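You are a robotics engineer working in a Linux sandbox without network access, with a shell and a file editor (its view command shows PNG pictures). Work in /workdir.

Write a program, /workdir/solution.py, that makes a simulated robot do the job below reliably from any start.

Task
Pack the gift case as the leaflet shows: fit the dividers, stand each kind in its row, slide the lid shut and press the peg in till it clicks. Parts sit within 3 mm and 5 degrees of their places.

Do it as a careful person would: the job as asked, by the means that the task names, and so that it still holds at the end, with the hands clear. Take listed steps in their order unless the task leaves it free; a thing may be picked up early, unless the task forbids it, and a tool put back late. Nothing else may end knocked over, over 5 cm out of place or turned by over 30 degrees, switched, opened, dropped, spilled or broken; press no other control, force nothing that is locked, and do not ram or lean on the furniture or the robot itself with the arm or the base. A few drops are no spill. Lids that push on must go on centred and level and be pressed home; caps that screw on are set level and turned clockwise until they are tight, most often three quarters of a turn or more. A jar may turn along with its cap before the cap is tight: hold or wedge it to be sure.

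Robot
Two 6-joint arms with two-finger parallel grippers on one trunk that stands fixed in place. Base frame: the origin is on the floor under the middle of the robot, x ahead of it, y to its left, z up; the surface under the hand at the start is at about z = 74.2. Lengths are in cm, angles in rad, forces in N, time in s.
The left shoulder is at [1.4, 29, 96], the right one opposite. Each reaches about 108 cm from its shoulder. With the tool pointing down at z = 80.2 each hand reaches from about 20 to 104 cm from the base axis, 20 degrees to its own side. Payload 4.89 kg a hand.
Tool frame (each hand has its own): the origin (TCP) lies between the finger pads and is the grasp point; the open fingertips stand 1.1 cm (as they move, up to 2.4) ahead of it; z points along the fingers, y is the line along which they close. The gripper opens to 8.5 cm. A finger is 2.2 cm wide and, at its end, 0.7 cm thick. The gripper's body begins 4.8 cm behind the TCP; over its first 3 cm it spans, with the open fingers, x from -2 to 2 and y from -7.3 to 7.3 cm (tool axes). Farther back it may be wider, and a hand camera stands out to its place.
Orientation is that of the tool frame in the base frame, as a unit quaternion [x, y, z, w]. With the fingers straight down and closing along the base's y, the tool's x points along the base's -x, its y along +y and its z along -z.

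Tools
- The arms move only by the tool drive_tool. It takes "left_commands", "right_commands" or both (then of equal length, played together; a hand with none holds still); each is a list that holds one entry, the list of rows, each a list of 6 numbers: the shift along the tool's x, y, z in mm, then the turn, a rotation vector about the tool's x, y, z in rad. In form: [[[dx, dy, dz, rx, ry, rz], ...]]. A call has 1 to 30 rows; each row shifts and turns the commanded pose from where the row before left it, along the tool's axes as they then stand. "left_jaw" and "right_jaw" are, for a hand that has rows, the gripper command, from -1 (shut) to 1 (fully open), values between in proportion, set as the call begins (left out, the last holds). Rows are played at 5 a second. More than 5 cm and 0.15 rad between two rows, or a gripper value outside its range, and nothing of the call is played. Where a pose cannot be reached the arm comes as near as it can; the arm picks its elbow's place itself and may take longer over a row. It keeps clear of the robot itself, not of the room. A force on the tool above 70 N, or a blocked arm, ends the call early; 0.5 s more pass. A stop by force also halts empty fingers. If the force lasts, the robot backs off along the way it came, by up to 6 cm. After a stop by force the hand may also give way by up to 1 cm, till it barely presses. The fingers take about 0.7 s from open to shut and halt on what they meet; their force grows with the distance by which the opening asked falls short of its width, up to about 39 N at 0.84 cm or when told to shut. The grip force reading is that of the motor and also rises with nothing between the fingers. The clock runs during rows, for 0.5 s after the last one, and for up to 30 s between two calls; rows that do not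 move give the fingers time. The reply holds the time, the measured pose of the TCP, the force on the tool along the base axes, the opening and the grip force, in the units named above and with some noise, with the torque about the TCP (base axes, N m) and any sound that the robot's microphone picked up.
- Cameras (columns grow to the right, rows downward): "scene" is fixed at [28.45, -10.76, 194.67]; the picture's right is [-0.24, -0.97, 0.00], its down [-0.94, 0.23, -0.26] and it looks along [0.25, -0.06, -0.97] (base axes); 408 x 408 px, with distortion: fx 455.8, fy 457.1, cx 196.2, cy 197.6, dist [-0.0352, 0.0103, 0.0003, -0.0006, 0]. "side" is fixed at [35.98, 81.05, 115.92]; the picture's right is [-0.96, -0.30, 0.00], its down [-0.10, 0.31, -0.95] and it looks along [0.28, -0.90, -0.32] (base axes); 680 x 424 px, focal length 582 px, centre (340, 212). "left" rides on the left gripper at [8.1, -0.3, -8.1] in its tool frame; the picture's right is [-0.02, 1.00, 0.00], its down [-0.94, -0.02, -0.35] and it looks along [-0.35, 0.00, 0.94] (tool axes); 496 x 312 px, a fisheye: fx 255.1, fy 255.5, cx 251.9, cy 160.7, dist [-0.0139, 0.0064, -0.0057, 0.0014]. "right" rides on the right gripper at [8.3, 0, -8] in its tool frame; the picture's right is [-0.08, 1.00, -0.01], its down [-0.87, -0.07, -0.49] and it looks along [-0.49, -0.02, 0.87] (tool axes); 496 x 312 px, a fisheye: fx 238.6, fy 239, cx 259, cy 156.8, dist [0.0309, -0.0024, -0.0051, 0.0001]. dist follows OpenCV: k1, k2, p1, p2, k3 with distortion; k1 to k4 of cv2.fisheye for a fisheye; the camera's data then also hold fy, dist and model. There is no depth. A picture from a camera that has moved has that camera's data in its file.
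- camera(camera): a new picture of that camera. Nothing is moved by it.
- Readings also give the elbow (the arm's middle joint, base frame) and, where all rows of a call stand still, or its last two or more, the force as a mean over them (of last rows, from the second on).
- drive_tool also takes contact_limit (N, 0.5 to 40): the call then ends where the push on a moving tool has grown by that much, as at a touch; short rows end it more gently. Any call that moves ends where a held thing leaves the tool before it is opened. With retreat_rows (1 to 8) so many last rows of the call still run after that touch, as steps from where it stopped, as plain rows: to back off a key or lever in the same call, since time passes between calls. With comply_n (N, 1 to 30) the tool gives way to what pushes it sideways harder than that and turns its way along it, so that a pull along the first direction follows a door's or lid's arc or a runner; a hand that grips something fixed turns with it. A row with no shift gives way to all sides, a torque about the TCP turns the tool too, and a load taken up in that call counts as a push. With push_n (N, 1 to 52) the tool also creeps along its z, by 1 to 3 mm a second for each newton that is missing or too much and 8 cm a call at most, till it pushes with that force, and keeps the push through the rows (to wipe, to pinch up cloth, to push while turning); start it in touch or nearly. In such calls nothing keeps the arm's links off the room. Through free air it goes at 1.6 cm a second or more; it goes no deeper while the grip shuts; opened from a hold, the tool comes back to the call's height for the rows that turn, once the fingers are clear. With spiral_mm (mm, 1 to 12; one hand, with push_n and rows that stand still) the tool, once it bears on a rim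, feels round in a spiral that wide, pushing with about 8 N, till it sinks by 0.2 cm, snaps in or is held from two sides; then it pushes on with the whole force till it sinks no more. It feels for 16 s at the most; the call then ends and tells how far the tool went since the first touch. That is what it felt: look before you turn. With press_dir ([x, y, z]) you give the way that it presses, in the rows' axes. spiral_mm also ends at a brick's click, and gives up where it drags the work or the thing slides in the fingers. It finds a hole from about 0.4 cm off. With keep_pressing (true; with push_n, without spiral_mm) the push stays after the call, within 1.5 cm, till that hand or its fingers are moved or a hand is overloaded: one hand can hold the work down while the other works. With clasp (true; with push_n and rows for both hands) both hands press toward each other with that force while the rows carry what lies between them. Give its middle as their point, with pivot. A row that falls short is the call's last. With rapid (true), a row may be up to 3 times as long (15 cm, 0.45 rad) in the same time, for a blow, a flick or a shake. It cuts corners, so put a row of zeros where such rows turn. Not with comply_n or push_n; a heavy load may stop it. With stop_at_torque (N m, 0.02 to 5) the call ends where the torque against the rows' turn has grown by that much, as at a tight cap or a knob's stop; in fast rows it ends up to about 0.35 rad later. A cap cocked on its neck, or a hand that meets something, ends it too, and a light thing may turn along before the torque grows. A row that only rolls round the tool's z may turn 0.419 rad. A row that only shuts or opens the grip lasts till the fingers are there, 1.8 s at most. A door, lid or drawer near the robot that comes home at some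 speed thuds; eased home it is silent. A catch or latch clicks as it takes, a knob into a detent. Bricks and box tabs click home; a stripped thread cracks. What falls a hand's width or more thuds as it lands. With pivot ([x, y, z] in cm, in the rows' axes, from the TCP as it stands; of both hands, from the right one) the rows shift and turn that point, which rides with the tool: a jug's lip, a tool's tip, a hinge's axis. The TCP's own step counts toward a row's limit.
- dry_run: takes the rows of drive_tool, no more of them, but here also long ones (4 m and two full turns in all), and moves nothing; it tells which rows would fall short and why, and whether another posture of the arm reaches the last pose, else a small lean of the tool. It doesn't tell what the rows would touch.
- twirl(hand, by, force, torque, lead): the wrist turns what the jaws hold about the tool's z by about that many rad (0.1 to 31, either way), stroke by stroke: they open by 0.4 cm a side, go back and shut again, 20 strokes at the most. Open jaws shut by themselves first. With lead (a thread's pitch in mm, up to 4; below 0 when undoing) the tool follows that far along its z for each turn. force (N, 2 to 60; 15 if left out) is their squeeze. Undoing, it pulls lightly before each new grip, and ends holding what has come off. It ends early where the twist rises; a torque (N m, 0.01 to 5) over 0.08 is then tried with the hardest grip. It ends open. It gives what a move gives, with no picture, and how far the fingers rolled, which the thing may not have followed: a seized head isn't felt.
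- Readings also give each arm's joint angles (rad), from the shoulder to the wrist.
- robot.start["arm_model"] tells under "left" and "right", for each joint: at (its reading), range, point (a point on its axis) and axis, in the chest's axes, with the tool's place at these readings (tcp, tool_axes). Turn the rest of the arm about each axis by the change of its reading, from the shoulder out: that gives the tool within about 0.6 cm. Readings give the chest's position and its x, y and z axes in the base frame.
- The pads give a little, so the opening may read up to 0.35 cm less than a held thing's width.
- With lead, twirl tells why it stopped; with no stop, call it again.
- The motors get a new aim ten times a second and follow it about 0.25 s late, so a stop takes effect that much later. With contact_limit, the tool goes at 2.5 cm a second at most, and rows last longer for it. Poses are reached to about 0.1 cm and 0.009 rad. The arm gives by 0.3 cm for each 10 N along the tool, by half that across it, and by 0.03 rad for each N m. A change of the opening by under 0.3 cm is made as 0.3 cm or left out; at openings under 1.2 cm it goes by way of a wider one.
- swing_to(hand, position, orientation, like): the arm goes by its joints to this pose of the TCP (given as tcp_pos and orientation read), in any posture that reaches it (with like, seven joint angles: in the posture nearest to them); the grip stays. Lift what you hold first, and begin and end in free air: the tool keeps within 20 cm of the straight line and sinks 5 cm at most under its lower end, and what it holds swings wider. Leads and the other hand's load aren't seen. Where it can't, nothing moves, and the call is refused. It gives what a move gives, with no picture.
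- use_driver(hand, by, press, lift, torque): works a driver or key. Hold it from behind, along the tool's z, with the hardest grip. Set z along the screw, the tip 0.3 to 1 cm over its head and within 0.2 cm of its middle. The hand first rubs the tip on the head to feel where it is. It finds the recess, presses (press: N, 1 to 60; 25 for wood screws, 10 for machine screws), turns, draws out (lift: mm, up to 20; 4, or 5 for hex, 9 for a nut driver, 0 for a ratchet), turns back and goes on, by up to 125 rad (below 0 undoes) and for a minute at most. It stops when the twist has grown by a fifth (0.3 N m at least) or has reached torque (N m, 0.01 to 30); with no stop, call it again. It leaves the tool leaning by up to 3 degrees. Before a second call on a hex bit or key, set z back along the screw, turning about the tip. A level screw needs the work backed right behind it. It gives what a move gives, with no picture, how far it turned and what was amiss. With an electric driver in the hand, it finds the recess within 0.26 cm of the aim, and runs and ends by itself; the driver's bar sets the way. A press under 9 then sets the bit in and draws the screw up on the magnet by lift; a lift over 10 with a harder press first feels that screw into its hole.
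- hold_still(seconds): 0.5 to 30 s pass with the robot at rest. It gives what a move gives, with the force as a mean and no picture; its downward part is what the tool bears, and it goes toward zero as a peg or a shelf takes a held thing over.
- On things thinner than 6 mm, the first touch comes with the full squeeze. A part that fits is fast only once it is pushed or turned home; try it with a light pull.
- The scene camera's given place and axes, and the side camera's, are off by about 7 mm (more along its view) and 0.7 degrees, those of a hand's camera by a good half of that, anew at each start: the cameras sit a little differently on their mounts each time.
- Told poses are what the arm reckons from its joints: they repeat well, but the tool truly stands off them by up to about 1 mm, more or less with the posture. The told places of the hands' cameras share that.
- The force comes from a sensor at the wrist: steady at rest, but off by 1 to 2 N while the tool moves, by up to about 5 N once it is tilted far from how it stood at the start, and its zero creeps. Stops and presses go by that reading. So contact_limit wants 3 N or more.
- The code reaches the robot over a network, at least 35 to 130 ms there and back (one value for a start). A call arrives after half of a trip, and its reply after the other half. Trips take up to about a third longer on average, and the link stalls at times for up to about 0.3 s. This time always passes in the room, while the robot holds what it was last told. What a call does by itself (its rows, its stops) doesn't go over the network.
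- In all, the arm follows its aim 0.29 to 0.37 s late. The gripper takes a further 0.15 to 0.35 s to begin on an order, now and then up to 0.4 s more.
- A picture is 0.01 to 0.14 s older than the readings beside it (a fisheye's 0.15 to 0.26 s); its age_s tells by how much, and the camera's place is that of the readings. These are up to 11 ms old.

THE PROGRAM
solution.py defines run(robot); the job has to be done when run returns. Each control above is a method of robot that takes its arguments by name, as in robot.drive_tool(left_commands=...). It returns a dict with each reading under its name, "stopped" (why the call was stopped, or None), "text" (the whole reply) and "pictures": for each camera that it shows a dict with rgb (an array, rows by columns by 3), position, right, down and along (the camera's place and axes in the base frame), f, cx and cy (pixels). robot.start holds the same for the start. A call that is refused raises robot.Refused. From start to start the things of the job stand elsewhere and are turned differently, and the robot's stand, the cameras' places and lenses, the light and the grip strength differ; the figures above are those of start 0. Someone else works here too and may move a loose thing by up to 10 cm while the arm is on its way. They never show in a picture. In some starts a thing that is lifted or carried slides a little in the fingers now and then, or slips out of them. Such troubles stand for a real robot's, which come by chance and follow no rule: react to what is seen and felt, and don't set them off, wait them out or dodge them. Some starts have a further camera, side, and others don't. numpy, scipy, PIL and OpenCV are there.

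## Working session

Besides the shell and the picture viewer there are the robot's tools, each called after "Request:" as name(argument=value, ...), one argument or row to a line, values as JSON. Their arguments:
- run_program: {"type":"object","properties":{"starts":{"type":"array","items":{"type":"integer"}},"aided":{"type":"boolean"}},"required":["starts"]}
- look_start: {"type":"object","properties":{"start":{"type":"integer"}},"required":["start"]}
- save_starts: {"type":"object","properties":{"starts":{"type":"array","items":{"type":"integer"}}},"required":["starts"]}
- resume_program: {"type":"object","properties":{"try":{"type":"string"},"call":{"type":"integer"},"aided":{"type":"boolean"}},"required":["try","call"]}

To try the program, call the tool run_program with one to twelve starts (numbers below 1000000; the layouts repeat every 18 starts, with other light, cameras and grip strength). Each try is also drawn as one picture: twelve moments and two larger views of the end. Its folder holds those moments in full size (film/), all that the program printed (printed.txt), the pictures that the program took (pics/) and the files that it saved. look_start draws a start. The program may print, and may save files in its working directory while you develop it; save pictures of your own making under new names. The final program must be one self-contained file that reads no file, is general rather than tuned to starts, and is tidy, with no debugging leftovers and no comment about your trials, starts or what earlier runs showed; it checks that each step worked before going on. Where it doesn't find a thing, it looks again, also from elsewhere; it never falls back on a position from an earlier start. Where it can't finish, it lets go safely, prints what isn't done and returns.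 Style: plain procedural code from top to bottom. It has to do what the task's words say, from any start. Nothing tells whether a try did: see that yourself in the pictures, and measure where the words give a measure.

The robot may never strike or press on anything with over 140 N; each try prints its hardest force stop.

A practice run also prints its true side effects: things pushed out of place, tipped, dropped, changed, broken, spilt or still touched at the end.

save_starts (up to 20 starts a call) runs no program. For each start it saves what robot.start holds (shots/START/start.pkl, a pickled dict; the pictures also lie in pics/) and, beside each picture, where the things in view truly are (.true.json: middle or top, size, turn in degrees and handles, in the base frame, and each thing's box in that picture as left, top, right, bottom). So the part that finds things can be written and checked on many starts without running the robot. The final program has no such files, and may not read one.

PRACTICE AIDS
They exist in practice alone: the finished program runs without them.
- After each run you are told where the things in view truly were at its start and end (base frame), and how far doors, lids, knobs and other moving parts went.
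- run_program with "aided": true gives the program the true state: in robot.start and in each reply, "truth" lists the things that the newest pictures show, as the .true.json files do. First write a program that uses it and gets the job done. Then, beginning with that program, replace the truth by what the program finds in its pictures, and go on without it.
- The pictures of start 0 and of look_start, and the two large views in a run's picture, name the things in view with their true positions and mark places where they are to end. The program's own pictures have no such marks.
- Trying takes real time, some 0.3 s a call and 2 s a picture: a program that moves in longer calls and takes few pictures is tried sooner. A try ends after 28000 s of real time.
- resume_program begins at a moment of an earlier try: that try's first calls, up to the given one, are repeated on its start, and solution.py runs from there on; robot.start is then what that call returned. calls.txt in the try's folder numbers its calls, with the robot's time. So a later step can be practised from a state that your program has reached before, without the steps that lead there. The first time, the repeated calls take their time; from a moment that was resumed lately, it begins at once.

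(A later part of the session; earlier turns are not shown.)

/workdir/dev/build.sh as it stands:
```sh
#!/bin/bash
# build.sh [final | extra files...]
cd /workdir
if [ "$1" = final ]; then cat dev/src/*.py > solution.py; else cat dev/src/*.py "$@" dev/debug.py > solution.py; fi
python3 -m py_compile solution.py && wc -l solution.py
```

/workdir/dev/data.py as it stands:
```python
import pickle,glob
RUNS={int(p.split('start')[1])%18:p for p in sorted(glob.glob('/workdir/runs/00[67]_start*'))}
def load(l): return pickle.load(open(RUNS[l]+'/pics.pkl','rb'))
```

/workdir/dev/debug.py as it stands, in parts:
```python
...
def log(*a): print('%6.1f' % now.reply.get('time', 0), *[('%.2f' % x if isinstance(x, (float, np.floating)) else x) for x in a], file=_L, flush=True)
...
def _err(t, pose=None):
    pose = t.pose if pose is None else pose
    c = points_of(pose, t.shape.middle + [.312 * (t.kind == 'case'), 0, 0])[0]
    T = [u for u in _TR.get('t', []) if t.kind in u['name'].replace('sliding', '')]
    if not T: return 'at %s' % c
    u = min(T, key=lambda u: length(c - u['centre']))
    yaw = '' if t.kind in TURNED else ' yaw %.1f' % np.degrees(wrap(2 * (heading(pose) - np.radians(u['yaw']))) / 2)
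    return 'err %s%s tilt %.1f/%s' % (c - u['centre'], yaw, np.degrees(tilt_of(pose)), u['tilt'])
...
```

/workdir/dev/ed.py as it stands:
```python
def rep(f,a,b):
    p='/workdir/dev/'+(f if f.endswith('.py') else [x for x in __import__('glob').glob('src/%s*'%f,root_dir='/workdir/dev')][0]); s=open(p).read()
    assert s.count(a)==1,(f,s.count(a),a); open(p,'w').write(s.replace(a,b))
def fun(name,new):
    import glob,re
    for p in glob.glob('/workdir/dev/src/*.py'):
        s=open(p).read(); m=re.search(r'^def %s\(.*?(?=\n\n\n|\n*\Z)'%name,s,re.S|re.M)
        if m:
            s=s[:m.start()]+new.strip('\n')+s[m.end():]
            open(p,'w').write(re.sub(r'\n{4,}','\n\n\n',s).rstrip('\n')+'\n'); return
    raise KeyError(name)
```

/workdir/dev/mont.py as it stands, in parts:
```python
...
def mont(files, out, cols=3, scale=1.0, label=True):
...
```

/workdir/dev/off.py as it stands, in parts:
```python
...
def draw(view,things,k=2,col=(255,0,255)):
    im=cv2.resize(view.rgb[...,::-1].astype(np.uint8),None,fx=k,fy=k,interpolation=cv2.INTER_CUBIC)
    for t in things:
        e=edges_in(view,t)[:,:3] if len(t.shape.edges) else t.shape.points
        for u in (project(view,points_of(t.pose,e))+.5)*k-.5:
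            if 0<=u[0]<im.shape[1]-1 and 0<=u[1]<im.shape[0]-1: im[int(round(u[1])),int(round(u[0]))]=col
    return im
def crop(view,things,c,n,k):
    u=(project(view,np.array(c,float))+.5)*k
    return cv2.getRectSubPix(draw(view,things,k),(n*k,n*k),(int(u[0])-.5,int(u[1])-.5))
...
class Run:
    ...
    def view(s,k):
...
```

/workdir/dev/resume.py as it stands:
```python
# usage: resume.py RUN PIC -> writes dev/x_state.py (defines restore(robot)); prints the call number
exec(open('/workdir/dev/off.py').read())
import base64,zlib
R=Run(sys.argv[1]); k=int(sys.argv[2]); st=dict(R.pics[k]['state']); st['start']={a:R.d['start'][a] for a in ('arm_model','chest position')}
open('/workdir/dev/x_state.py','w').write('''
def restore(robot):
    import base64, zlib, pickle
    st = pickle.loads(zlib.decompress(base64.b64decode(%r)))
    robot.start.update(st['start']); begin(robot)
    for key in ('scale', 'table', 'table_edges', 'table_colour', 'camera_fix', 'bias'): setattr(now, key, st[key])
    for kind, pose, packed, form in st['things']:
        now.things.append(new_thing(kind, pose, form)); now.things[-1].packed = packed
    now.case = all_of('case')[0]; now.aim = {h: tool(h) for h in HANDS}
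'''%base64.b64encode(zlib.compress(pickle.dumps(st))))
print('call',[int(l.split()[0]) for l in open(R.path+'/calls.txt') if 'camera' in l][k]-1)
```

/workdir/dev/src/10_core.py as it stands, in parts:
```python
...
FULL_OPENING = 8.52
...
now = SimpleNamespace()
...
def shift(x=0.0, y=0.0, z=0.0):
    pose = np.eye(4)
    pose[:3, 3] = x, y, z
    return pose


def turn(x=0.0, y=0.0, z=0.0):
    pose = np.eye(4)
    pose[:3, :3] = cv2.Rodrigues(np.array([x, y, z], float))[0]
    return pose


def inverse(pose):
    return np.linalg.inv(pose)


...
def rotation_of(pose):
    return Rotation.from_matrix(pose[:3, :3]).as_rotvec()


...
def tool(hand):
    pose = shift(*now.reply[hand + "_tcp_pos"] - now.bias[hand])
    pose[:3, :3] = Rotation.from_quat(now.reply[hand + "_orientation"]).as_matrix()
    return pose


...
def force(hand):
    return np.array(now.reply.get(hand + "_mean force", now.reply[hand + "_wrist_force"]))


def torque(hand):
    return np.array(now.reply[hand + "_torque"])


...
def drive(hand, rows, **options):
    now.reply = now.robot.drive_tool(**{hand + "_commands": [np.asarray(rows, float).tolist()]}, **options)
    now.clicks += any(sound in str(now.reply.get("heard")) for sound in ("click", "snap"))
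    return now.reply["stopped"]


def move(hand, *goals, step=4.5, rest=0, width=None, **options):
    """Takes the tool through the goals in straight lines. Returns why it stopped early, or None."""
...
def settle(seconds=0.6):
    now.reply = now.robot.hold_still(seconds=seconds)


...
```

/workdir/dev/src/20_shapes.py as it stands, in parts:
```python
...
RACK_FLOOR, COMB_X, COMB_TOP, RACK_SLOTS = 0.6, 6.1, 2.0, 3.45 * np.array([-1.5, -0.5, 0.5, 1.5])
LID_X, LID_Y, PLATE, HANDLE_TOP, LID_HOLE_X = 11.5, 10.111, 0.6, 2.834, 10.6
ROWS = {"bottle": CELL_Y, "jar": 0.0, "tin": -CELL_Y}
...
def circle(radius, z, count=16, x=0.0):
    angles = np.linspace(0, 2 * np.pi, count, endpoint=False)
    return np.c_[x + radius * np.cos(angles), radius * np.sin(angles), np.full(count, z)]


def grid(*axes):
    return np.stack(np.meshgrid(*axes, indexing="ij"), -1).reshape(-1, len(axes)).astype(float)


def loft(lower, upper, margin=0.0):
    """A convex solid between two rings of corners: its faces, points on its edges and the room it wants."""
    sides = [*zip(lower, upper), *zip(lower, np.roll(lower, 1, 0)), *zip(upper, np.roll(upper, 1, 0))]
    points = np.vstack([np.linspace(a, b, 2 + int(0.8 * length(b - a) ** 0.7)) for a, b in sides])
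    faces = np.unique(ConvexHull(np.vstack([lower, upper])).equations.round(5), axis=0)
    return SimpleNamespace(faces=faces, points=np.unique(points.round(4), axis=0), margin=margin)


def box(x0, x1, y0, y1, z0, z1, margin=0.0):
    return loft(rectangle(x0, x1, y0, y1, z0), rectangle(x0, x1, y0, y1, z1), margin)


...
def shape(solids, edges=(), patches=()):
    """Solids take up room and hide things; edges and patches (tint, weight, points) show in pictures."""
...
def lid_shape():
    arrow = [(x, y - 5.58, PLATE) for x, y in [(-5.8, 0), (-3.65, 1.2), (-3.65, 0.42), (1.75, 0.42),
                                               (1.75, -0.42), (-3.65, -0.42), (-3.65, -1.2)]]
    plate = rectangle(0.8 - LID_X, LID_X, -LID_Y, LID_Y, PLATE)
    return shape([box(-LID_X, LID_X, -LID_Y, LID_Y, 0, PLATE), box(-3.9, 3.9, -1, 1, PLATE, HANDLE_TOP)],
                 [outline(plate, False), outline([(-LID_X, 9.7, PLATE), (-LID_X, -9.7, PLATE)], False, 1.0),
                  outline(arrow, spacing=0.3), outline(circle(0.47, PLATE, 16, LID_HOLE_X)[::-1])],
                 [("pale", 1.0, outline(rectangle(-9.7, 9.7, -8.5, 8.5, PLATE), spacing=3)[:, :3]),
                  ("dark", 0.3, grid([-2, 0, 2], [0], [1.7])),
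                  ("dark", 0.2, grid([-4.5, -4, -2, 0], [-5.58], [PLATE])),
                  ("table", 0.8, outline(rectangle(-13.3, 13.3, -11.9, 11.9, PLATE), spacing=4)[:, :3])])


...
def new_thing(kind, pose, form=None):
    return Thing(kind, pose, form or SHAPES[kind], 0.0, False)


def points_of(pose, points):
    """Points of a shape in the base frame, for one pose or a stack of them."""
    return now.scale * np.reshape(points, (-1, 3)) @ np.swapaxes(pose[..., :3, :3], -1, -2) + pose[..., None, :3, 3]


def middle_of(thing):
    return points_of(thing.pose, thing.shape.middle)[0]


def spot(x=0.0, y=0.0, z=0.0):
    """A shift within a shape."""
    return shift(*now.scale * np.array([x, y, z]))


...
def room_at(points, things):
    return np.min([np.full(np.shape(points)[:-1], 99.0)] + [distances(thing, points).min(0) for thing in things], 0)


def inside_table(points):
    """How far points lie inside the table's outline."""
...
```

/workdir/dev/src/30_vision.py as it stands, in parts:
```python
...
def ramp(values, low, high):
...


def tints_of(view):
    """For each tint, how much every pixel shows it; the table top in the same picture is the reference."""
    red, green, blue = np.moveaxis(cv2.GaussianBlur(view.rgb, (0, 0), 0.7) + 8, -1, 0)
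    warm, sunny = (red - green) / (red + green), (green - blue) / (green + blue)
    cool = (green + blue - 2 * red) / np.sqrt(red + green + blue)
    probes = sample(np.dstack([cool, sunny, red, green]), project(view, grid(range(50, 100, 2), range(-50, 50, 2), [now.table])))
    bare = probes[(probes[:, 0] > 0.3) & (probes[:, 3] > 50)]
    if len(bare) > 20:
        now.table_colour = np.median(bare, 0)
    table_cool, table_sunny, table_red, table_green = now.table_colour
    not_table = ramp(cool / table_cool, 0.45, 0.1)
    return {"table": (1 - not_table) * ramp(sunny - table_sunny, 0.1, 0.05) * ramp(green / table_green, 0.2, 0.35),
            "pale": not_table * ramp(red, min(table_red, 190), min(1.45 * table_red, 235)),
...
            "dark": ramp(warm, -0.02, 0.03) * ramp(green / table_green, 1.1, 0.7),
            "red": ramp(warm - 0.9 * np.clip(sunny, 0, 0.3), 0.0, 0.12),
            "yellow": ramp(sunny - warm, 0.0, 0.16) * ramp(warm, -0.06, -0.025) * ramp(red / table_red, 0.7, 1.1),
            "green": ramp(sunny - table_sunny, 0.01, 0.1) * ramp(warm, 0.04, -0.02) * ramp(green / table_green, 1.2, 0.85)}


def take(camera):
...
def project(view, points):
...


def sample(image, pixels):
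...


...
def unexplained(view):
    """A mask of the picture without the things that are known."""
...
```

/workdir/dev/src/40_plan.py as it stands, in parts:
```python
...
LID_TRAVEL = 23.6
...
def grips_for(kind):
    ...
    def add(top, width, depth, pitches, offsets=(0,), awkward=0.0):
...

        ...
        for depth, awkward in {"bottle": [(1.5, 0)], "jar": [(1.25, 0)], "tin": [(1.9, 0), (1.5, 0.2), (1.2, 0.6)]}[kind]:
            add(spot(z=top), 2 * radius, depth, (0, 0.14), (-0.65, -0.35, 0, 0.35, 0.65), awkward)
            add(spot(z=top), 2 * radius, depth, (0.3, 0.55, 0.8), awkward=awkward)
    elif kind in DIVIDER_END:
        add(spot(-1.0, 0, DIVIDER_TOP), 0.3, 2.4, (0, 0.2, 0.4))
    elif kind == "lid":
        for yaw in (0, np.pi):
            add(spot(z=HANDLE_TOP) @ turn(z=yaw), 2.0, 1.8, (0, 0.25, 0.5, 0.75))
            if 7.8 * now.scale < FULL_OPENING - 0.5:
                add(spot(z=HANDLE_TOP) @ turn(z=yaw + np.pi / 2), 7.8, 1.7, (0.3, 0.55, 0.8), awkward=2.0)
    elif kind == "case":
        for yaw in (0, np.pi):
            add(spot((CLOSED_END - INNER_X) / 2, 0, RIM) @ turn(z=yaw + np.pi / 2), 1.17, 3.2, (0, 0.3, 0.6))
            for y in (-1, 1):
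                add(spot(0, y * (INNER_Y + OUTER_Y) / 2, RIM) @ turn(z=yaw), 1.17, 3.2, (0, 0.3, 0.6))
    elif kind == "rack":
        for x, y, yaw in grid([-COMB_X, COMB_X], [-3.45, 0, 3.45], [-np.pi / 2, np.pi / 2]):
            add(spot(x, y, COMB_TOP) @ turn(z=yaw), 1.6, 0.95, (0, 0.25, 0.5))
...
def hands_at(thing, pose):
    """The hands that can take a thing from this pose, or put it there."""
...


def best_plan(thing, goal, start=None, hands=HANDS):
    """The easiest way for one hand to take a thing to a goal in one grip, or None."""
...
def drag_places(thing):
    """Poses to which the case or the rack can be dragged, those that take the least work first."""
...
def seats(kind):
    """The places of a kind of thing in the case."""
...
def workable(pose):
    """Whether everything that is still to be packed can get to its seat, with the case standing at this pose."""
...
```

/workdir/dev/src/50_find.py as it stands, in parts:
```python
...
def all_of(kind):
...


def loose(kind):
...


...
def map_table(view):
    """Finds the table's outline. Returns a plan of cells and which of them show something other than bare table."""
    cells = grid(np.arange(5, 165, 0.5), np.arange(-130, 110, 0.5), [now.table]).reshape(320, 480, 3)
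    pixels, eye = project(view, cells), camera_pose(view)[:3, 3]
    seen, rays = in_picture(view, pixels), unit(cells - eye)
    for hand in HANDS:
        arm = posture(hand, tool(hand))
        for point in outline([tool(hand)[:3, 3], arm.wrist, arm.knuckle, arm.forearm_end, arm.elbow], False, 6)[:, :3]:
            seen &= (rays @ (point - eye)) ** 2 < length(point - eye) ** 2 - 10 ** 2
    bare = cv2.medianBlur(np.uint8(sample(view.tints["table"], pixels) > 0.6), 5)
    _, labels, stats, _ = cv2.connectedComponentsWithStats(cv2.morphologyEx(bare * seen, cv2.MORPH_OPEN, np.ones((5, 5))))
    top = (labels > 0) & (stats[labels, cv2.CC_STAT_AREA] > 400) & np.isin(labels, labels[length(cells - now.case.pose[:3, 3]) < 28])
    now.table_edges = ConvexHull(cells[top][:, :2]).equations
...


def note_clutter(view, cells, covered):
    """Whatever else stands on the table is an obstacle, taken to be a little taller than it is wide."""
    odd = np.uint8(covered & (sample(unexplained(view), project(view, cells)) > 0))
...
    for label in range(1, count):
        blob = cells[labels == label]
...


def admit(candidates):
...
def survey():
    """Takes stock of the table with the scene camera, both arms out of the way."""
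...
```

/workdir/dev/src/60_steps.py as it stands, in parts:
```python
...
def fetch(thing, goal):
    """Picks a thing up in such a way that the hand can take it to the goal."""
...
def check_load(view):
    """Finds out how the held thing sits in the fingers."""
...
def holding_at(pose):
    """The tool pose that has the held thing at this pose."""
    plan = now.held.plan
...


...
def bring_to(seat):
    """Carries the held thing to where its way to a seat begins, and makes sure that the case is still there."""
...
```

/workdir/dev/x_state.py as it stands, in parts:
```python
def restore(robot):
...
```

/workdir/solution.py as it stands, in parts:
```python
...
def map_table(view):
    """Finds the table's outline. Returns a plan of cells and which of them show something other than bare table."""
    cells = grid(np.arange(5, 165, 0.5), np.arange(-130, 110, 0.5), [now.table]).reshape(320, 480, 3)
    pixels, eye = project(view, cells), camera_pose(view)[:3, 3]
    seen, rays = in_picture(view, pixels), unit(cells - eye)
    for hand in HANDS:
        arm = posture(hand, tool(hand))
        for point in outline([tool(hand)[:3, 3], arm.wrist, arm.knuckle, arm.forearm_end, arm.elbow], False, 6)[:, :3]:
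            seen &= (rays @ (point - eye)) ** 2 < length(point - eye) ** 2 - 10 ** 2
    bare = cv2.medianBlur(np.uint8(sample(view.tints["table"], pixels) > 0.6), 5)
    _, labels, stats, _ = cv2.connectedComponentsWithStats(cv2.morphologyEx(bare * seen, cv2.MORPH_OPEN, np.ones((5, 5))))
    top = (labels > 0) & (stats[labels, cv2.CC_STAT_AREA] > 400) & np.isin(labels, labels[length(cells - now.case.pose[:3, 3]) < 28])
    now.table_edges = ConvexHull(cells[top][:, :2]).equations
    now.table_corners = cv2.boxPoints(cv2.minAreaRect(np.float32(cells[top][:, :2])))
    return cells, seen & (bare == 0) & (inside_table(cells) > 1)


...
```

View /workdir/v/a.png

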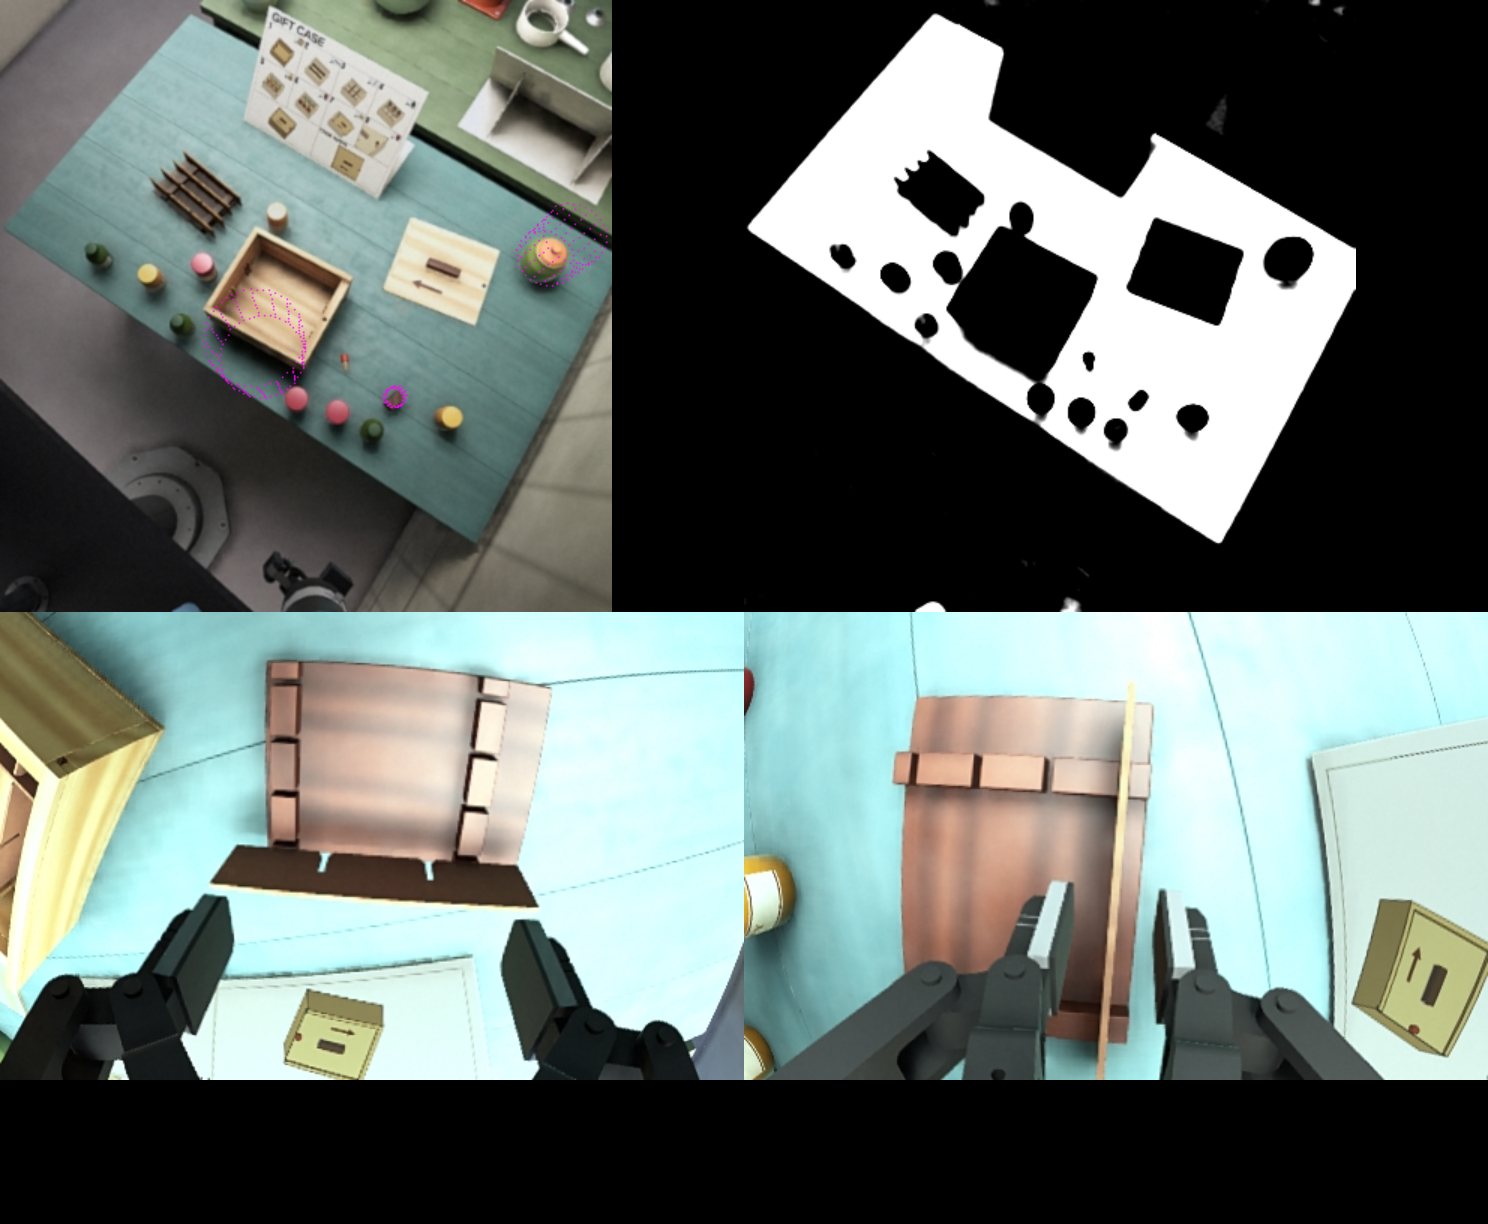

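```bash
cd /workdir && python3 - <<'E'
import sys; sys.path.insert(0,'dev')
from ed import *
s=open('dev/src/30_vision.py').read()
if '"shade"' not in s:
    rep('30','''            "dark": ramp(warm''','''            "shade": ramp(warm, 0.0, -0.04) * ramp(green / table_green, 0.5, 0.35),
            "dark": ramp(warm''')
    rep('50','''    now.table_corners = cv2.boxPoints(cv2.minAreaRect(np.float32(cells[top][:, :2])))
    return cells, seen & (bare == 0) & (inside_table(cells) > 1)''','''    return cells, seen & (bare == 0) & (sample(view.tints["shade"], pixels) < 0.5) & (inside_table(cells) > 1)''')
fun('note_clutter','''
def note_clutter(view, cells, covered):
    """Whatever else stands on the table is an obstacle, taken to be a little taller than it is wide."""
    odd = np.uint8(covered & (sample(unexplained(view), project(view, cells)) > 0))
    count, labels = cv2.connectedComponents(cv2.morphologyEx(odd, cv2.MORPH_OPEN, np.ones((3, 3))))
    for label in range(1, count):
        blob = cells[labels == label]
        width = 0.5 * np.sqrt(len(blob))
        if room_at(blob, now.things).max() > 2.5 and 2 < width < 18:
            middle, size, angle = cv2.minAreaRect(np.float32(blob[:, :2]))
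            corners = cv2.boxPoints(((0, 0), np.add(size, 0.5) / now.scale, angle))
            form = shape([loft(*[np.c_[corners, np.full(4, z)] for z in (0, 1.2 * width)], 0.02 * width ** 2)])
            now.things.append(new_thing("clutter", shift(*middle, now.table), form))
''')
E
cat > dev/t22.py <<'E'
exec(open('/workdir/dev/off.py').read())
park=lambda *a:None
R=Run('015_start11'); v=R.view(21); survey(); a=draw(v,all_of('clutter'),1); print([(t.pose[:2,3],t.shape.size) for t in all_of('clutter')])
R=Run('015_start8'); v=R.view(84); survey(); p=all_of('peg')[0]; b=crop(v,all_of('clutter')+[p],middle_of(p),68,6); print(hands_at(p,p.pose),best_plan(p,now.case.pose@seats('peg')[0]) is not None)
R=Run('015_start12'); v=R.view(98); p=all_of('peg')[0]; c=draw(v,[p],1); v=R.view(91); d=draw(v,all_of('lid'),1)
mont([a,b,c,d],'v/a.png',2)
R=Run('015_start13'); v=R.view(25); goal=now.case.pose@seats('long divider')[0]; rack=all_of('rack')[0]
for t in loose('long divider'): print(t.pose[:2,3],hands_at(t,t.pose),[hands_at(t,now.case.pose@s) for s in seats(t.kind)])
print(workable(now.case.pose),hands_at(rack,rack.pose),len(drag_places(rack)))
E
python3 dev/t22.py; sed -n '/FETCH lid/,$p' runs/015_start12/log.txt | grep -v survey | cut -c1-175 | head -48; grep -A9 "959.0    STOP" runs/015_start15/log.txt | grep FETCH; grep -B6 "959.0    STOP" runs/015_start15/log.txt | grep FETCH
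```

```text
[(array([ 68.25, -31.75]), np.float64(3.2144281517091033)), (array([118. , -39.5]), np.float64(10.733538716215635))]
['left', 'right'] False
[86.77 14.83] ['left'] [[], []]
[90.15 13.45] ['left'] [[], []]
False [] 68
 890.5 FETCH lid [ 95.78 -22.14]
 895.8   locate lid right pic 82 True 3.69 err [-0.01  0.06 -0.01] yaw -0.2 tilt 0.0/0
 903.3   locate lid right pic 83 True 3.87 err [-0.    0.09 -0.01] yaw -0.2 tilt 0.0/0
 909.9  fetched lid right cost 1.66 w 2.00 1.99 slack 2.40 hold [ 0.57 -0.    3.55] lean 0.25
 909.9 SET DOWN [ 95. -20.]
 924.7   lower 0.02 [-1.2  1.2  1.9] [-0.09  0.19  0.  ]
 928.8 FETCH lid [ 95. -20.]
 935.3   locate lid right pic 84 True 3.77 err [-0.04  0.08 -0.01] yaw -0.1 tilt 0.0/0
 942.1   locate lid right pic 85 True 3.98 err [-0.05  0.13 -0.01] yaw -0.2 tilt 0.0/0
 949.2  fetched lid right cost 4.13 w 7.79 8.08 slack 0.73 hold [ 1.29 -0.    2.4 ] lean 0.55
 956.6   brought pic 86 err [ 0.07 -0.01  0.04] yaw -0.7 tilt 0.2/0
 957.9   load pic 87 slid [0.   0.18 0.03] [-0.17 -0.   -0.  ] 1.60 err [-0.11 -0.08  0.07] yaw -0.7 tilt 0.3/0 [-0.2   1.32 -0.11]
 965.4   load pic 88 slid [-0.    0.19  0.02] [-0.29  0.   -0.  ] 1.53 err [-0.11  0.02  0.06] yaw -0.6 tilt 0.1/0 [ 0.02  0.79 -1.31]
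 971.5   load pic 89 slid [-0.    0.17  0.04] [-0.22  0.   -0.  ] 1.67 err [-0.11 -0.01  0.02] yaw -0.6 tilt 0.2/0 [ 0.28  1.39 -1.03]
 976.8   load pic 90 slid [-0.    0.21  0.06] [-0.29  0.   -0.  ] 1.49 err [-0.09 -0.    0.01] yaw -0.1 tilt 0.1/0 [ 0.44  1.23 -1.16]
 982.7   load pic 91 slid [0.   0.17 0.04] [-0.24  0.   -0.  ] 1.53 err [-0.09 -0.02  0.02] yaw -0.6 tilt 0.1/0 [ 0.44  1.   -1.32]
 987.4 !! TROUBLE the lid does not slide (pic 91)
 999.5   case left pic 92 0.91 err [ 0.05  0.05 -0.03] yaw 0.2 tilt 0.0/0
1014.1   brought pic 94 err [-0.12  0.03  0.05] yaw -0.5 tilt 0.2/0
1015.3   load pic 95 slid [0.   0.14 0.04] [-0.26  0.   -0.  ] 1.59 err [-0.09  0.04  0.04] yaw -0.5 tilt 0.2/0 [ 0.18  1.61 -0.83]
1047.8   case right pic 96 0.78 err [ 0.08  0.01 -0.03] yaw 0.1 tilt 0.0/0
1047.8   locate lid right pic 96 True 1.74 err [0.01 0.06 0.06] yaw 0.1 tilt 0.0/0
1047.8 PLACED lid 0.08
1047.8 FETCH peg [75.97 -9.26]
1053.7   locate peg right pic 97 True 3.22 err [-0.02  0.09 -0.03] tilt 90.0/92
1061.6   locate peg right pic 98 True 3.29 err [-0.03  0.13 -0.03] tilt 90.0/92
1065.6 !! TROUBLE the fingers ran into something at the peg (pic 98)
1071.7   case right pic 99 0.97 err [ 0.06 -0.04 -0.03] yaw 0.1 tilt 0.0/0
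1077.9 FETCH peg [75.97 -9.26]
1085.3   locate peg right pic 101 True 3.21 err [ 0.01  0.11 -0.03] tilt 90.0/92
1093.1   locate peg right pic 102 True 3.21 err [-0.02  0.12 -0.03] tilt 90.0/92
1099.8  fetched peg right cost 5.21 w 1.80 1.80 slack 2.40 hold [-2.7  -0.    1.74] lean 1.57
1099.8 SET DOWN [69.07 -6.59]
1114.3   lower -0.05 [-0.2  1.   0.7] [-0.14 -0.07  0.03]
1118.4 FETCH peg [69.07 -6.59]
1129.7   locate peg left pic 103 True 3.51 err [ 0.03  0.1  -0.03] tilt 90.0/92
1137.5   locate peg left pic 104 True 3.51 err [ 0.04  0.12 -0.03] tilt 90.0/92
1144.7  fetched peg left cost 3.06 w 1.80 1.80 slack 2.40 hold [-1.99  0.    3.52] lean 1.02
1152.1   brought pic 105 err [ 0.01 -0.09 -0.08] tilt 0.2/2
1185.0    SOUND heard snap
1190.9   pressed -0.03 1
1195.1 END cpu 129.00
 977.3 FETCH tin [ 59.52 -54.23]
 931.1 FETCH tin [ 59.37 -54.1 ]
```

View /workdir/v/a.png

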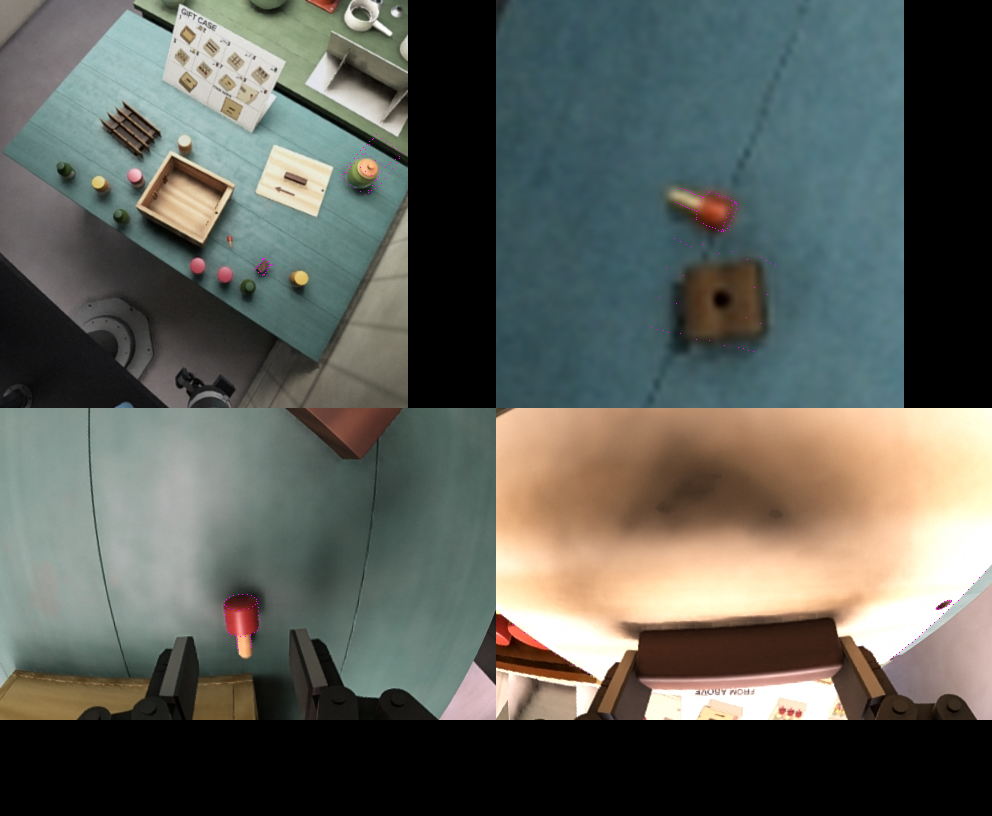

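```bash
cd /workdir && grep "survey pic 22" runs/015_start13/log.txt | grep -o "clut.*"; cat > dev/t22.py <<'E'
exec(open('/workdir/dev/off.py').read())
park=lambda *a:None
R=Run('015_start13'); v=R.view(25); survey(); print([(t.pose[:2,3],t.shape.size) for t in all_of('clutter')]); rack=all_of('rack')[0]
for t in loose('long divider'): print(t.pose[:2,3],hands_at(t,t.pose),[hands_at(t,now.case.pose@s) for s in seats(t.kind)])
print(workable(now.case.pose),hands_at(rack,rack.pose),len(drag_places(rack)))
# rack geometry: rectified views at comb height
ims=[]
for run in ('015_start9','015_start2','015_start12','015_start15'):
    R=Run(run); k=[int(l.split()[3]) for l in open(R.path+'/log.txt') if 'dividers pic' in l][3]
    R.view(k+1); pose=all_of('rack')[0].pose; v=R.view(k)
    P=grid(np.arange(-9,9,.05),np.arange(-12,12,.05),[COMB_TOP])[:,[1,0,2]]
    im=np.uint8(sample(v.rgb,project(v,points_of(pose,P))).reshape(360,480,3)[...,::-1]).copy()
    for x in range(-11,12):
        for y in range(-8,9): im[(y+9)*20,(x+12)*20]=(255,0,0); 
    for x in (-10,-5,0,5,10):
        for y in (-5,0,5): cv2.circle(im,((x+12)*20,(y+9)*20),2,(255,0,0))
    ims.append(im)
mont(ims,'v/a.png',2)
E
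python3 dev/t22.py; python3 dev/resume.py 015_start12 84
```

```text
clut(65,-13|15.6) clut(68,-46|4.5) clut(119,-72|8.8) missing []
[(array([ 68.25, -46.5 ]), np.float64(4.593530375702331)), (array([117.91, -72.18]), np.float64(8.403550749534391))]
[86.77 14.83] ['left', 'right'] [['left', 'right'], ['left', 'right']]
[90.15 13.45] ['left'] [['left', 'right'], ['left', 'right']]
True [] 68
call 524
```

View /workdir/v/a.png

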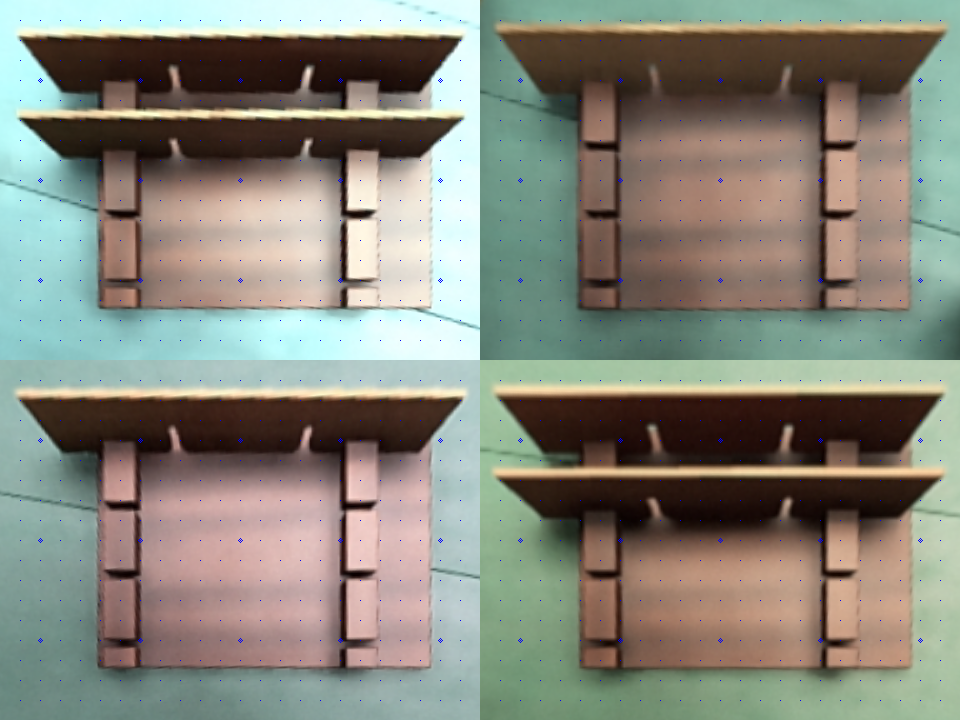

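```bash
cd /workdir && grep -B8 -A3 "959.0    STOP" runs/015_start15/log.txt | cut -c1-150; awk '$2>944 && $2<970' runs/015_start15/calls.txt | tr '\n' ';'; grep -h "lower" runs/015_start*/log.txt | awk '{printf "%s ", $3}'
```

```text
 911.6   brought pic 74 err [-0.02 -0.03 -0.01] tilt 0.2/0
 923.9   lower 0.04 [-0.5  1.4  1.1] [-0.2  -0.11  0.01]
 931.1   case right pic 75 0.93 err [ 0.03  0.02 -0.02] yaw 0.1 tilt 0.0/0
 931.1   locate tin right pic 75 True 1.71 err [ 0.03  0.03 -0.04] tilt 0.0/0
 931.1 PLACED tin 0.08
 931.1 FETCH tin [ 59.37 -54.1 ]
 946.1   locate tin right pic 76 True 2.79 err [0.07 0.02 0.04] tilt 0.0/0
 953.0   locate tin right pic 77 True 2.73 err [0.08 0.   0.04] tilt 0.0/0
 959.0    STOP stopped in row 3 (right hand): the held thing left the tool; the commanded pose is now the measured one [-0.8  1.5  0.8]
 960.5  fetched tin right cost 3.96 w 4.97 2.56 slack 2.40 hold [-0.48  0.    9.05] lean 0.14
 967.3 !! TROUBLE the tin has slipped out of the fingers (pic 77)
 971.8   case right pic 78 0.96 err [ 0.02 -0.   -0.02] yaw 0.2 tilt 0.0/0
500 944.9 s drive_tool;501 946.1 s hold_still;502 946.2 s camera;503 950.0 s drive_tool;504 951.8 s drive_tool;505 953.0 s hold_still;506 953.1 s camera;507 954.2 s drive_tool;508 957.0 s drive_tool;509 959.0 s drive_tool;510 960.5 s drive_tool;511 961.8 s drive_tool;512 965.1 s drive_tool;513 967.3 s drive_tool;514 969.6 s drive_tool;0.01 0.04 0.02 0.00 0.00 0.02 -0.01 -0.02 0.02 0.02 0.01 0.01 -0.05 0.02 0.04 0.02 -0.05 0.17 0.01 0.02 0.01 -0.00 0.01 -0.00 0.01 0.49 0.03 0.03 0.04 0.02 0.01 0.04 0.04 0.48 -0.01 -0.04 -0.02 0.02 -0.00 -0.04 0.03 0.01 0.02 -0.01 -0.00 0.02 0.02 0.03 0.04 -0.00 0.02 -0.02 -0.03 -0.03 0.04 0.27 0.03 0.04 0.01 0.02 0.01 0.04 -0.00 0.02 0.01 0.02 0.01 0.01 0.02 0.00 0.01 0.01 0.04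 0.01 -0.01 0.05 0.01 0.04 0.49 -0.00 0.01 
```

```bash
cd /workdir && python3 - <<'E'
import sys; sys.path.insert(0,'dev')
from ed import *
rep('20','box(-3.9, 3.9, -1, 1, PLATE, HANDLE_TOP)','box(-HANDLE_X, HANDLE_X, -1, 1, PLATE, HANDLE_TOP)')
rep('20','LID_X, LID_Y, PLATE, HANDLE_TOP, LID_HOLE_X = 11.5, 10.111, 0.6, 2.834, 10.6','LID_X, LID_Y, PLATE, HANDLE_X, HANDLE_TOP, LID_HOLE_X = 11.5, 10.111, 0.6, 4.0, 2.834, 10.6')
rep('40','if 7.8 * now.scale < FULL_OPENING - 0.5:','if 2 * HANDLE_X * now.scale < FULL_OPENING - 0.4:')
rep('40','7.8, 1.7, (0.3','2 * HANDLE_X, 1.7, (0.3')
E
cat > dev/x3.py <<'E'
def run(robot):
    restore(robot); seat=seats('lid')[0]; fetch(all_of('lid')[0], now.case.pose@seat); hand=now.held.hand; bring_to(seat); check_load(take(hand))
    pose=now.case.pose@seat
    for dy,dz,yaw,opt in [(0,.15,0,{}),(0,.15,0,dict(comply_n=3)),(.3,.15,0,dict(comply_n=3)),(-.3,.15,0,dict(comply_n=3)),(0,.5,0,dict(comply_n=3)),(0,-.2,0,dict(comply_n=3)),(0.3,.15,.025,dict(comply_n=3))]:
        at=lambda x,z: holding_at(pose@spot(x,dy,z)@turn(z=yaw))
        move(hand,at(LID_TRAVEL,dz),step=.5,contact_limit=5); settle(); log('TRY',dy,dz,yaw,opt,force(hand))
        for x in (22,20,16,8):
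            if opt:
                here=(inverse(pose)@tool(hand)@now.held.pose)[0,3]; n=int((here-x)/.3)+1
                st=drive(hand,[np.r_[-10*(here-x)/n*pose[:3,0]@tool(hand)[:3,:3],0,0,0]]*n,contact_limit=8,**opt); now.aim[hand]=tool(hand)
            else: st=move(hand,at(x,dz),step=.2,contact_limit=7)
            settle(); rel=inverse(pose)@tool(hand)@now.held.pose
            log('  ',x,bool(st),rel[:3,3],57*rotation_of(rel),'F',force(hand)@pose[:3,:3],'T',torque(hand)@pose[:3,:3])
            if st: break
        move(hand, shift(*pose[:3, 0] * ((at(LID_TRAVEL,dz) - now.aim[hand])[:3, 3] @ pose[:3, 0])) @ now.aim[hand], step=0.8); take('scene'); log('   case',_err(now.case))
E
dev/build.sh dev/x_state.py dev/x3.py
```

```text
1672 solution.py
```

Request:
resume_program(
  try="runs/015_start12",
  call=524,
  aided=true,
)

```text
start 12: the program ran to its end; ended at 1134 s after 105 calls; force stops 0; side effects: yd case lid is still touched; picture: runs/016_start12/film.png
truly, at the start (base frame, cm): pine gift case middle [80.5, 8.2, 80.1], turned 111.0 degrees; long divider middle [65.1, 42.1, 77.6], turned 94.0 degrees; short divider middle [72.0, 42.6, 77.6], turned 94.0 degrees; long divider middle [68.5, 42.4, 77.6], turned 94.0 degrees; short divider middle [75.4, 42.9, 77.6], turned 94.0 degrees; small oil bottle middle [50.1, 33.7, 78.7], turned 54.0 degrees; small oil bottle middle [61.3, 22.1, 78.7], turned 15.0 degrees; small oil bottle middle [57.0, 38.8, 78.7], turned 32.0 degrees; small honey jar middle [62.7, 4.9, 78.5], turned -63.0 degrees; small honey jar middle [47.2, 47.9, 78.5], turned -39.0 degrees; small honey jar middle [53.8, 12.7, 78.5], turned 13.0 degrees; round paprika tin middle [69.6, -8.4, 78.5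], turned 4.0 degrees; round paprika tin middle [58.1, -0.3, 78.5], turned 165.0 degrees; round paprika tin middle [68.2, -34.7, 78.5], turned 104.0 degrees; sliding lid middle [95.8, -22.3, 75.9], turned -94.0 degrees; red locking peg middle [76.5, -11.1, 75.4], turned -147.0 degrees
truly, at the end (base frame, cm): pine gift case middle [86.3, -5.3, 80.1], turned 112.0 degrees; long divider middle [89.5, -4.3, 77.8], turned 113.0 degrees; short divider middle [87.8, -8.9, 77.8], turned 22.0 degrees; long divider middle [83.4, -6.8, 77.8], turned 112.0 degrees; short divider middle [85.1, -2.3, 77.8], turned 22.0 degrees; small oil bottle middle [83.0, -14.8, 79.5], turned 57.0 degrees; small oil bottle middle [80.3, -8.0, 79.5], turned 32.0 degrees; small oil bottle middle [77.5, -1.3, 79.5], turned 9.0 degrees; small honey jar middle [86.4, -5.6, 79.3], turned -61.0 degrees; small honey jar middle [89.2, -12.3, 79.3], turned -101.0 degrees; small honey jar middle [83.7, 1.1, 79.3], turned 15.0 degrees; round paprika tin middle [89.7, 3.5, 79.3], turned 71.0 degrees; round paprika tin middle [95.2, -9.6, 79.3], turned 147.0 degrees; round paprika tin middle [92.6, -3.0, 79.3], turned 126.0 degrees; sliding lid middle [71.3, 30.3, 85.4], turned 113.0 degrees; red locking peg middle [81.2, -22.4, 75.4], turned -154.0 degrees
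```

```bash
cd /workdir && cat $(ls -d runs/* | tail -1)/log.txt | cut -c1-150 | tail -n +5
```

```text
 960.0   brought pic 2 err [ 0.05  0.01 -0.01] yaw 0.3 tilt 0.2/0
 961.4   load pic 3 slid [-0.    0.05  0.01] [ 0.05  0.   -0.  ] 1.64 err [ 0. -0. -0.] yaw 0.3 tilt 0.2/0 [-0.22  1.5  -0.63]
 964.6 TRY 0 0.15 0 {} [-0.39  1.03 -0.38]
 968.0    22 False [21.98 -0.11  0.07] [ 0.07  0.23 -0.14] F [ 1.72  0.95 -1.04] T [-0.    0.16 -0.17]
 972.2    20 False [20.04 -0.1   0.07] [0.06 0.15 0.  ] F [ 1.34  0.03 -1.65] T [ 0.21  0.02 -0.08]
 978.2    16 False [16.   -0.07  0.12] [0.26 0.01 0.04] F [ 1.75 -0.81 -2.82] T [ 0.21  0.11 -0.17]
 988.8    8 False [ 7.97 -0.1   0.04] [-0.1   0.04 -0.06] F [ 1.85 -0.14 -1.88] T [ 0.22  0.17 -0.13]
 994.6    case err [-0.    0.02 -0.03] yaw 0.3 tilt 0.0/0
 996.7 TRY 0 0.15 0 {'comply_n': 3} [ 0.27  0.7  -1.32]
 999.8    22 False [22.03 -0.01  0.15] [-0.25 -0.12  0.1 ] F [ 2.33 -0.67 -1.01] T [ 0.15  0.25 -0.19]
1003.0    20 False [19.97 -0.07  0.13] [-0.03 -0.31  0.02] F [ 1.54 -0.39 -1.77] T [ 0.12  0.15 -0.13]
1007.7    16 False [16.15 -0.06  0.13] [-0.05 -0.27  0.14] F [ 2.05 -0.4  -2.46] T [ 0.07  0.15 -0.12]
1015.1    8 False [ 7.96 -0.04  0.08] [ 0.01 -0.09 -0.05] F [ 1.58 -0.56 -2.5 ] T [ 0.28  0.26 -0.16]
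1021.0    case err [-0.    0.02 -0.03] yaw 0.3 tilt 0.0/0
1023.1 TRY 0.30 0.15 0 {'comply_n': 3} [ 0.36  1.26 -1.23]
1026.1    22 False [22.    0.2   0.19] [-0.27 -0.23  0.13] F [ 1.87 -1.56 -1.14] T [ 0.05  0.17 -0.05]
1029.4    20 False [19.97  0.24  0.21] [-0.07 -0.38  0.17] F [ 1.83 -0.94 -2.73] T [ 0.09  0.07 -0.07]
1034.0    16 False [16.02  0.23  0.13] [ 0.11 -0.19  0.1 ] F [ 1.93 -0.55 -2.99] T [ 0.29  0.08 -0.09]
1041.3    8 False [7.92 0.24 0.12] [-0.82  0.13  0.19] F [ 2.21 -0.73 -2.82] T [ 0.21  0.25 -0.16]
1047.1    case err [ 0.1   0.12 -0.03] yaw -0.7 tilt 0.0/0
1049.5 TRY -0.30 0.15 0 {'comply_n': 3} [-0.97  1.59 -1.22]
1052.8    22 True [22.44 -0.17  0.18] [-0.41  0.13  1.73] F [ 1.86  0.34 -0.66] T [ 0.02  0.21 -0.15]
1055.0    case err [-0.    0.22 -0.03] yaw 0.3 tilt 0.0/0
1057.3 TRY 0 0.50 0 {'comply_n': 3} [-0.26  1.51 -1.63]
1060.4    22 False [22.25 -0.07  0.54] [ 0.09 -0.12  0.33] F [ 5.74 -3.38 -1.55] T [ 0.03  0.07 -0.11]
1063.8    20 False [20.12  0.06  0.59] [-0.07 -0.38  0.17] F [ 9.51 -0.73  0.3 ] T [-0.41  0.03  0.15]
1068.5    16 False [16.14  0.05  0.74] [-1.76 -1.39  1.04] F [10.03  0.08  2.17] T [-0.16  0.18 -0.3 ]
1075.9    8 False [8.1  0.09 0.73] [ 1.11 -1.24  2.17] F [10.67  0.88 -0.1 ] T [-0.41  0.04 -0.12]
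1081.8    case err [-5.6  13.22 -0.03] yaw -1.7 tilt 0.0/0
1084.1 TRY 0 -0.20 0 {'comply_n': 3} [-0.12  0.92 -1.51]
1087.1    22 False [22.03 -0.06 -0.15] [-0.46  0.11 -0.06] F [ 1.95 -0.51 -1.14] T [ 0.08  0.21 -0.15]
1090.4    20 False [19.95 -0.04 -0.18] [-0.46  0.11 -0.06] F [ 1.84 -0.43 -0.95] T [ 0.08  0.21 -0.14]
1095.0    16 False [16.07 -0.05 -0.15] [-0.46  0.11 -0.06] F [ 1.69 -0.38 -1.39] T [ 0.03  0.18 -0.14]
1102.4    8 True [ 8.35 -0.05 -0.13] [-0.68 -0.15  0.99] F [ 2.45 -0.05 -0.72] T [ 0.09  0.23 -0.14]
1108.2    case err [-5.8  13.42 -0.03] yaw -0.7 tilt 0.0/0
1110.4 TRY 0.30 0.15 0.03 {'comply_n': 3} [-0.21  1.24 -1.31]
1113.4    22 False [22.03  0.31  0.14] [-0.06 -0.    1.51] F [ 1.86 -0.29 -1.71] T [ 0.04  0.22 -0.16]
1116.7    20 False [20.02  0.29  0.07] [-0.06 -0.    1.51] F [ 1.77 -0.2  -1.14] T [ 0.06  0.2  -0.13]
1121.3    16 False [15.95  0.31  0.01] [-0.06 -0.    1.51] F [ 2.12  0.07 -1.09] T [ 0.01  0.25 -0.17]
1128.6    8 False [ 8.34  0.32 -0.08] [-0.22 -0.24  0.99] F [ 7.32 -1.76 -1.2 ] T [-0.    0.1  -0.43]
1134.4    case err [-5.8  13.52 -0.03] yaw -0.7 tilt 0.0/0
1134.4 END cpu 1.20
```

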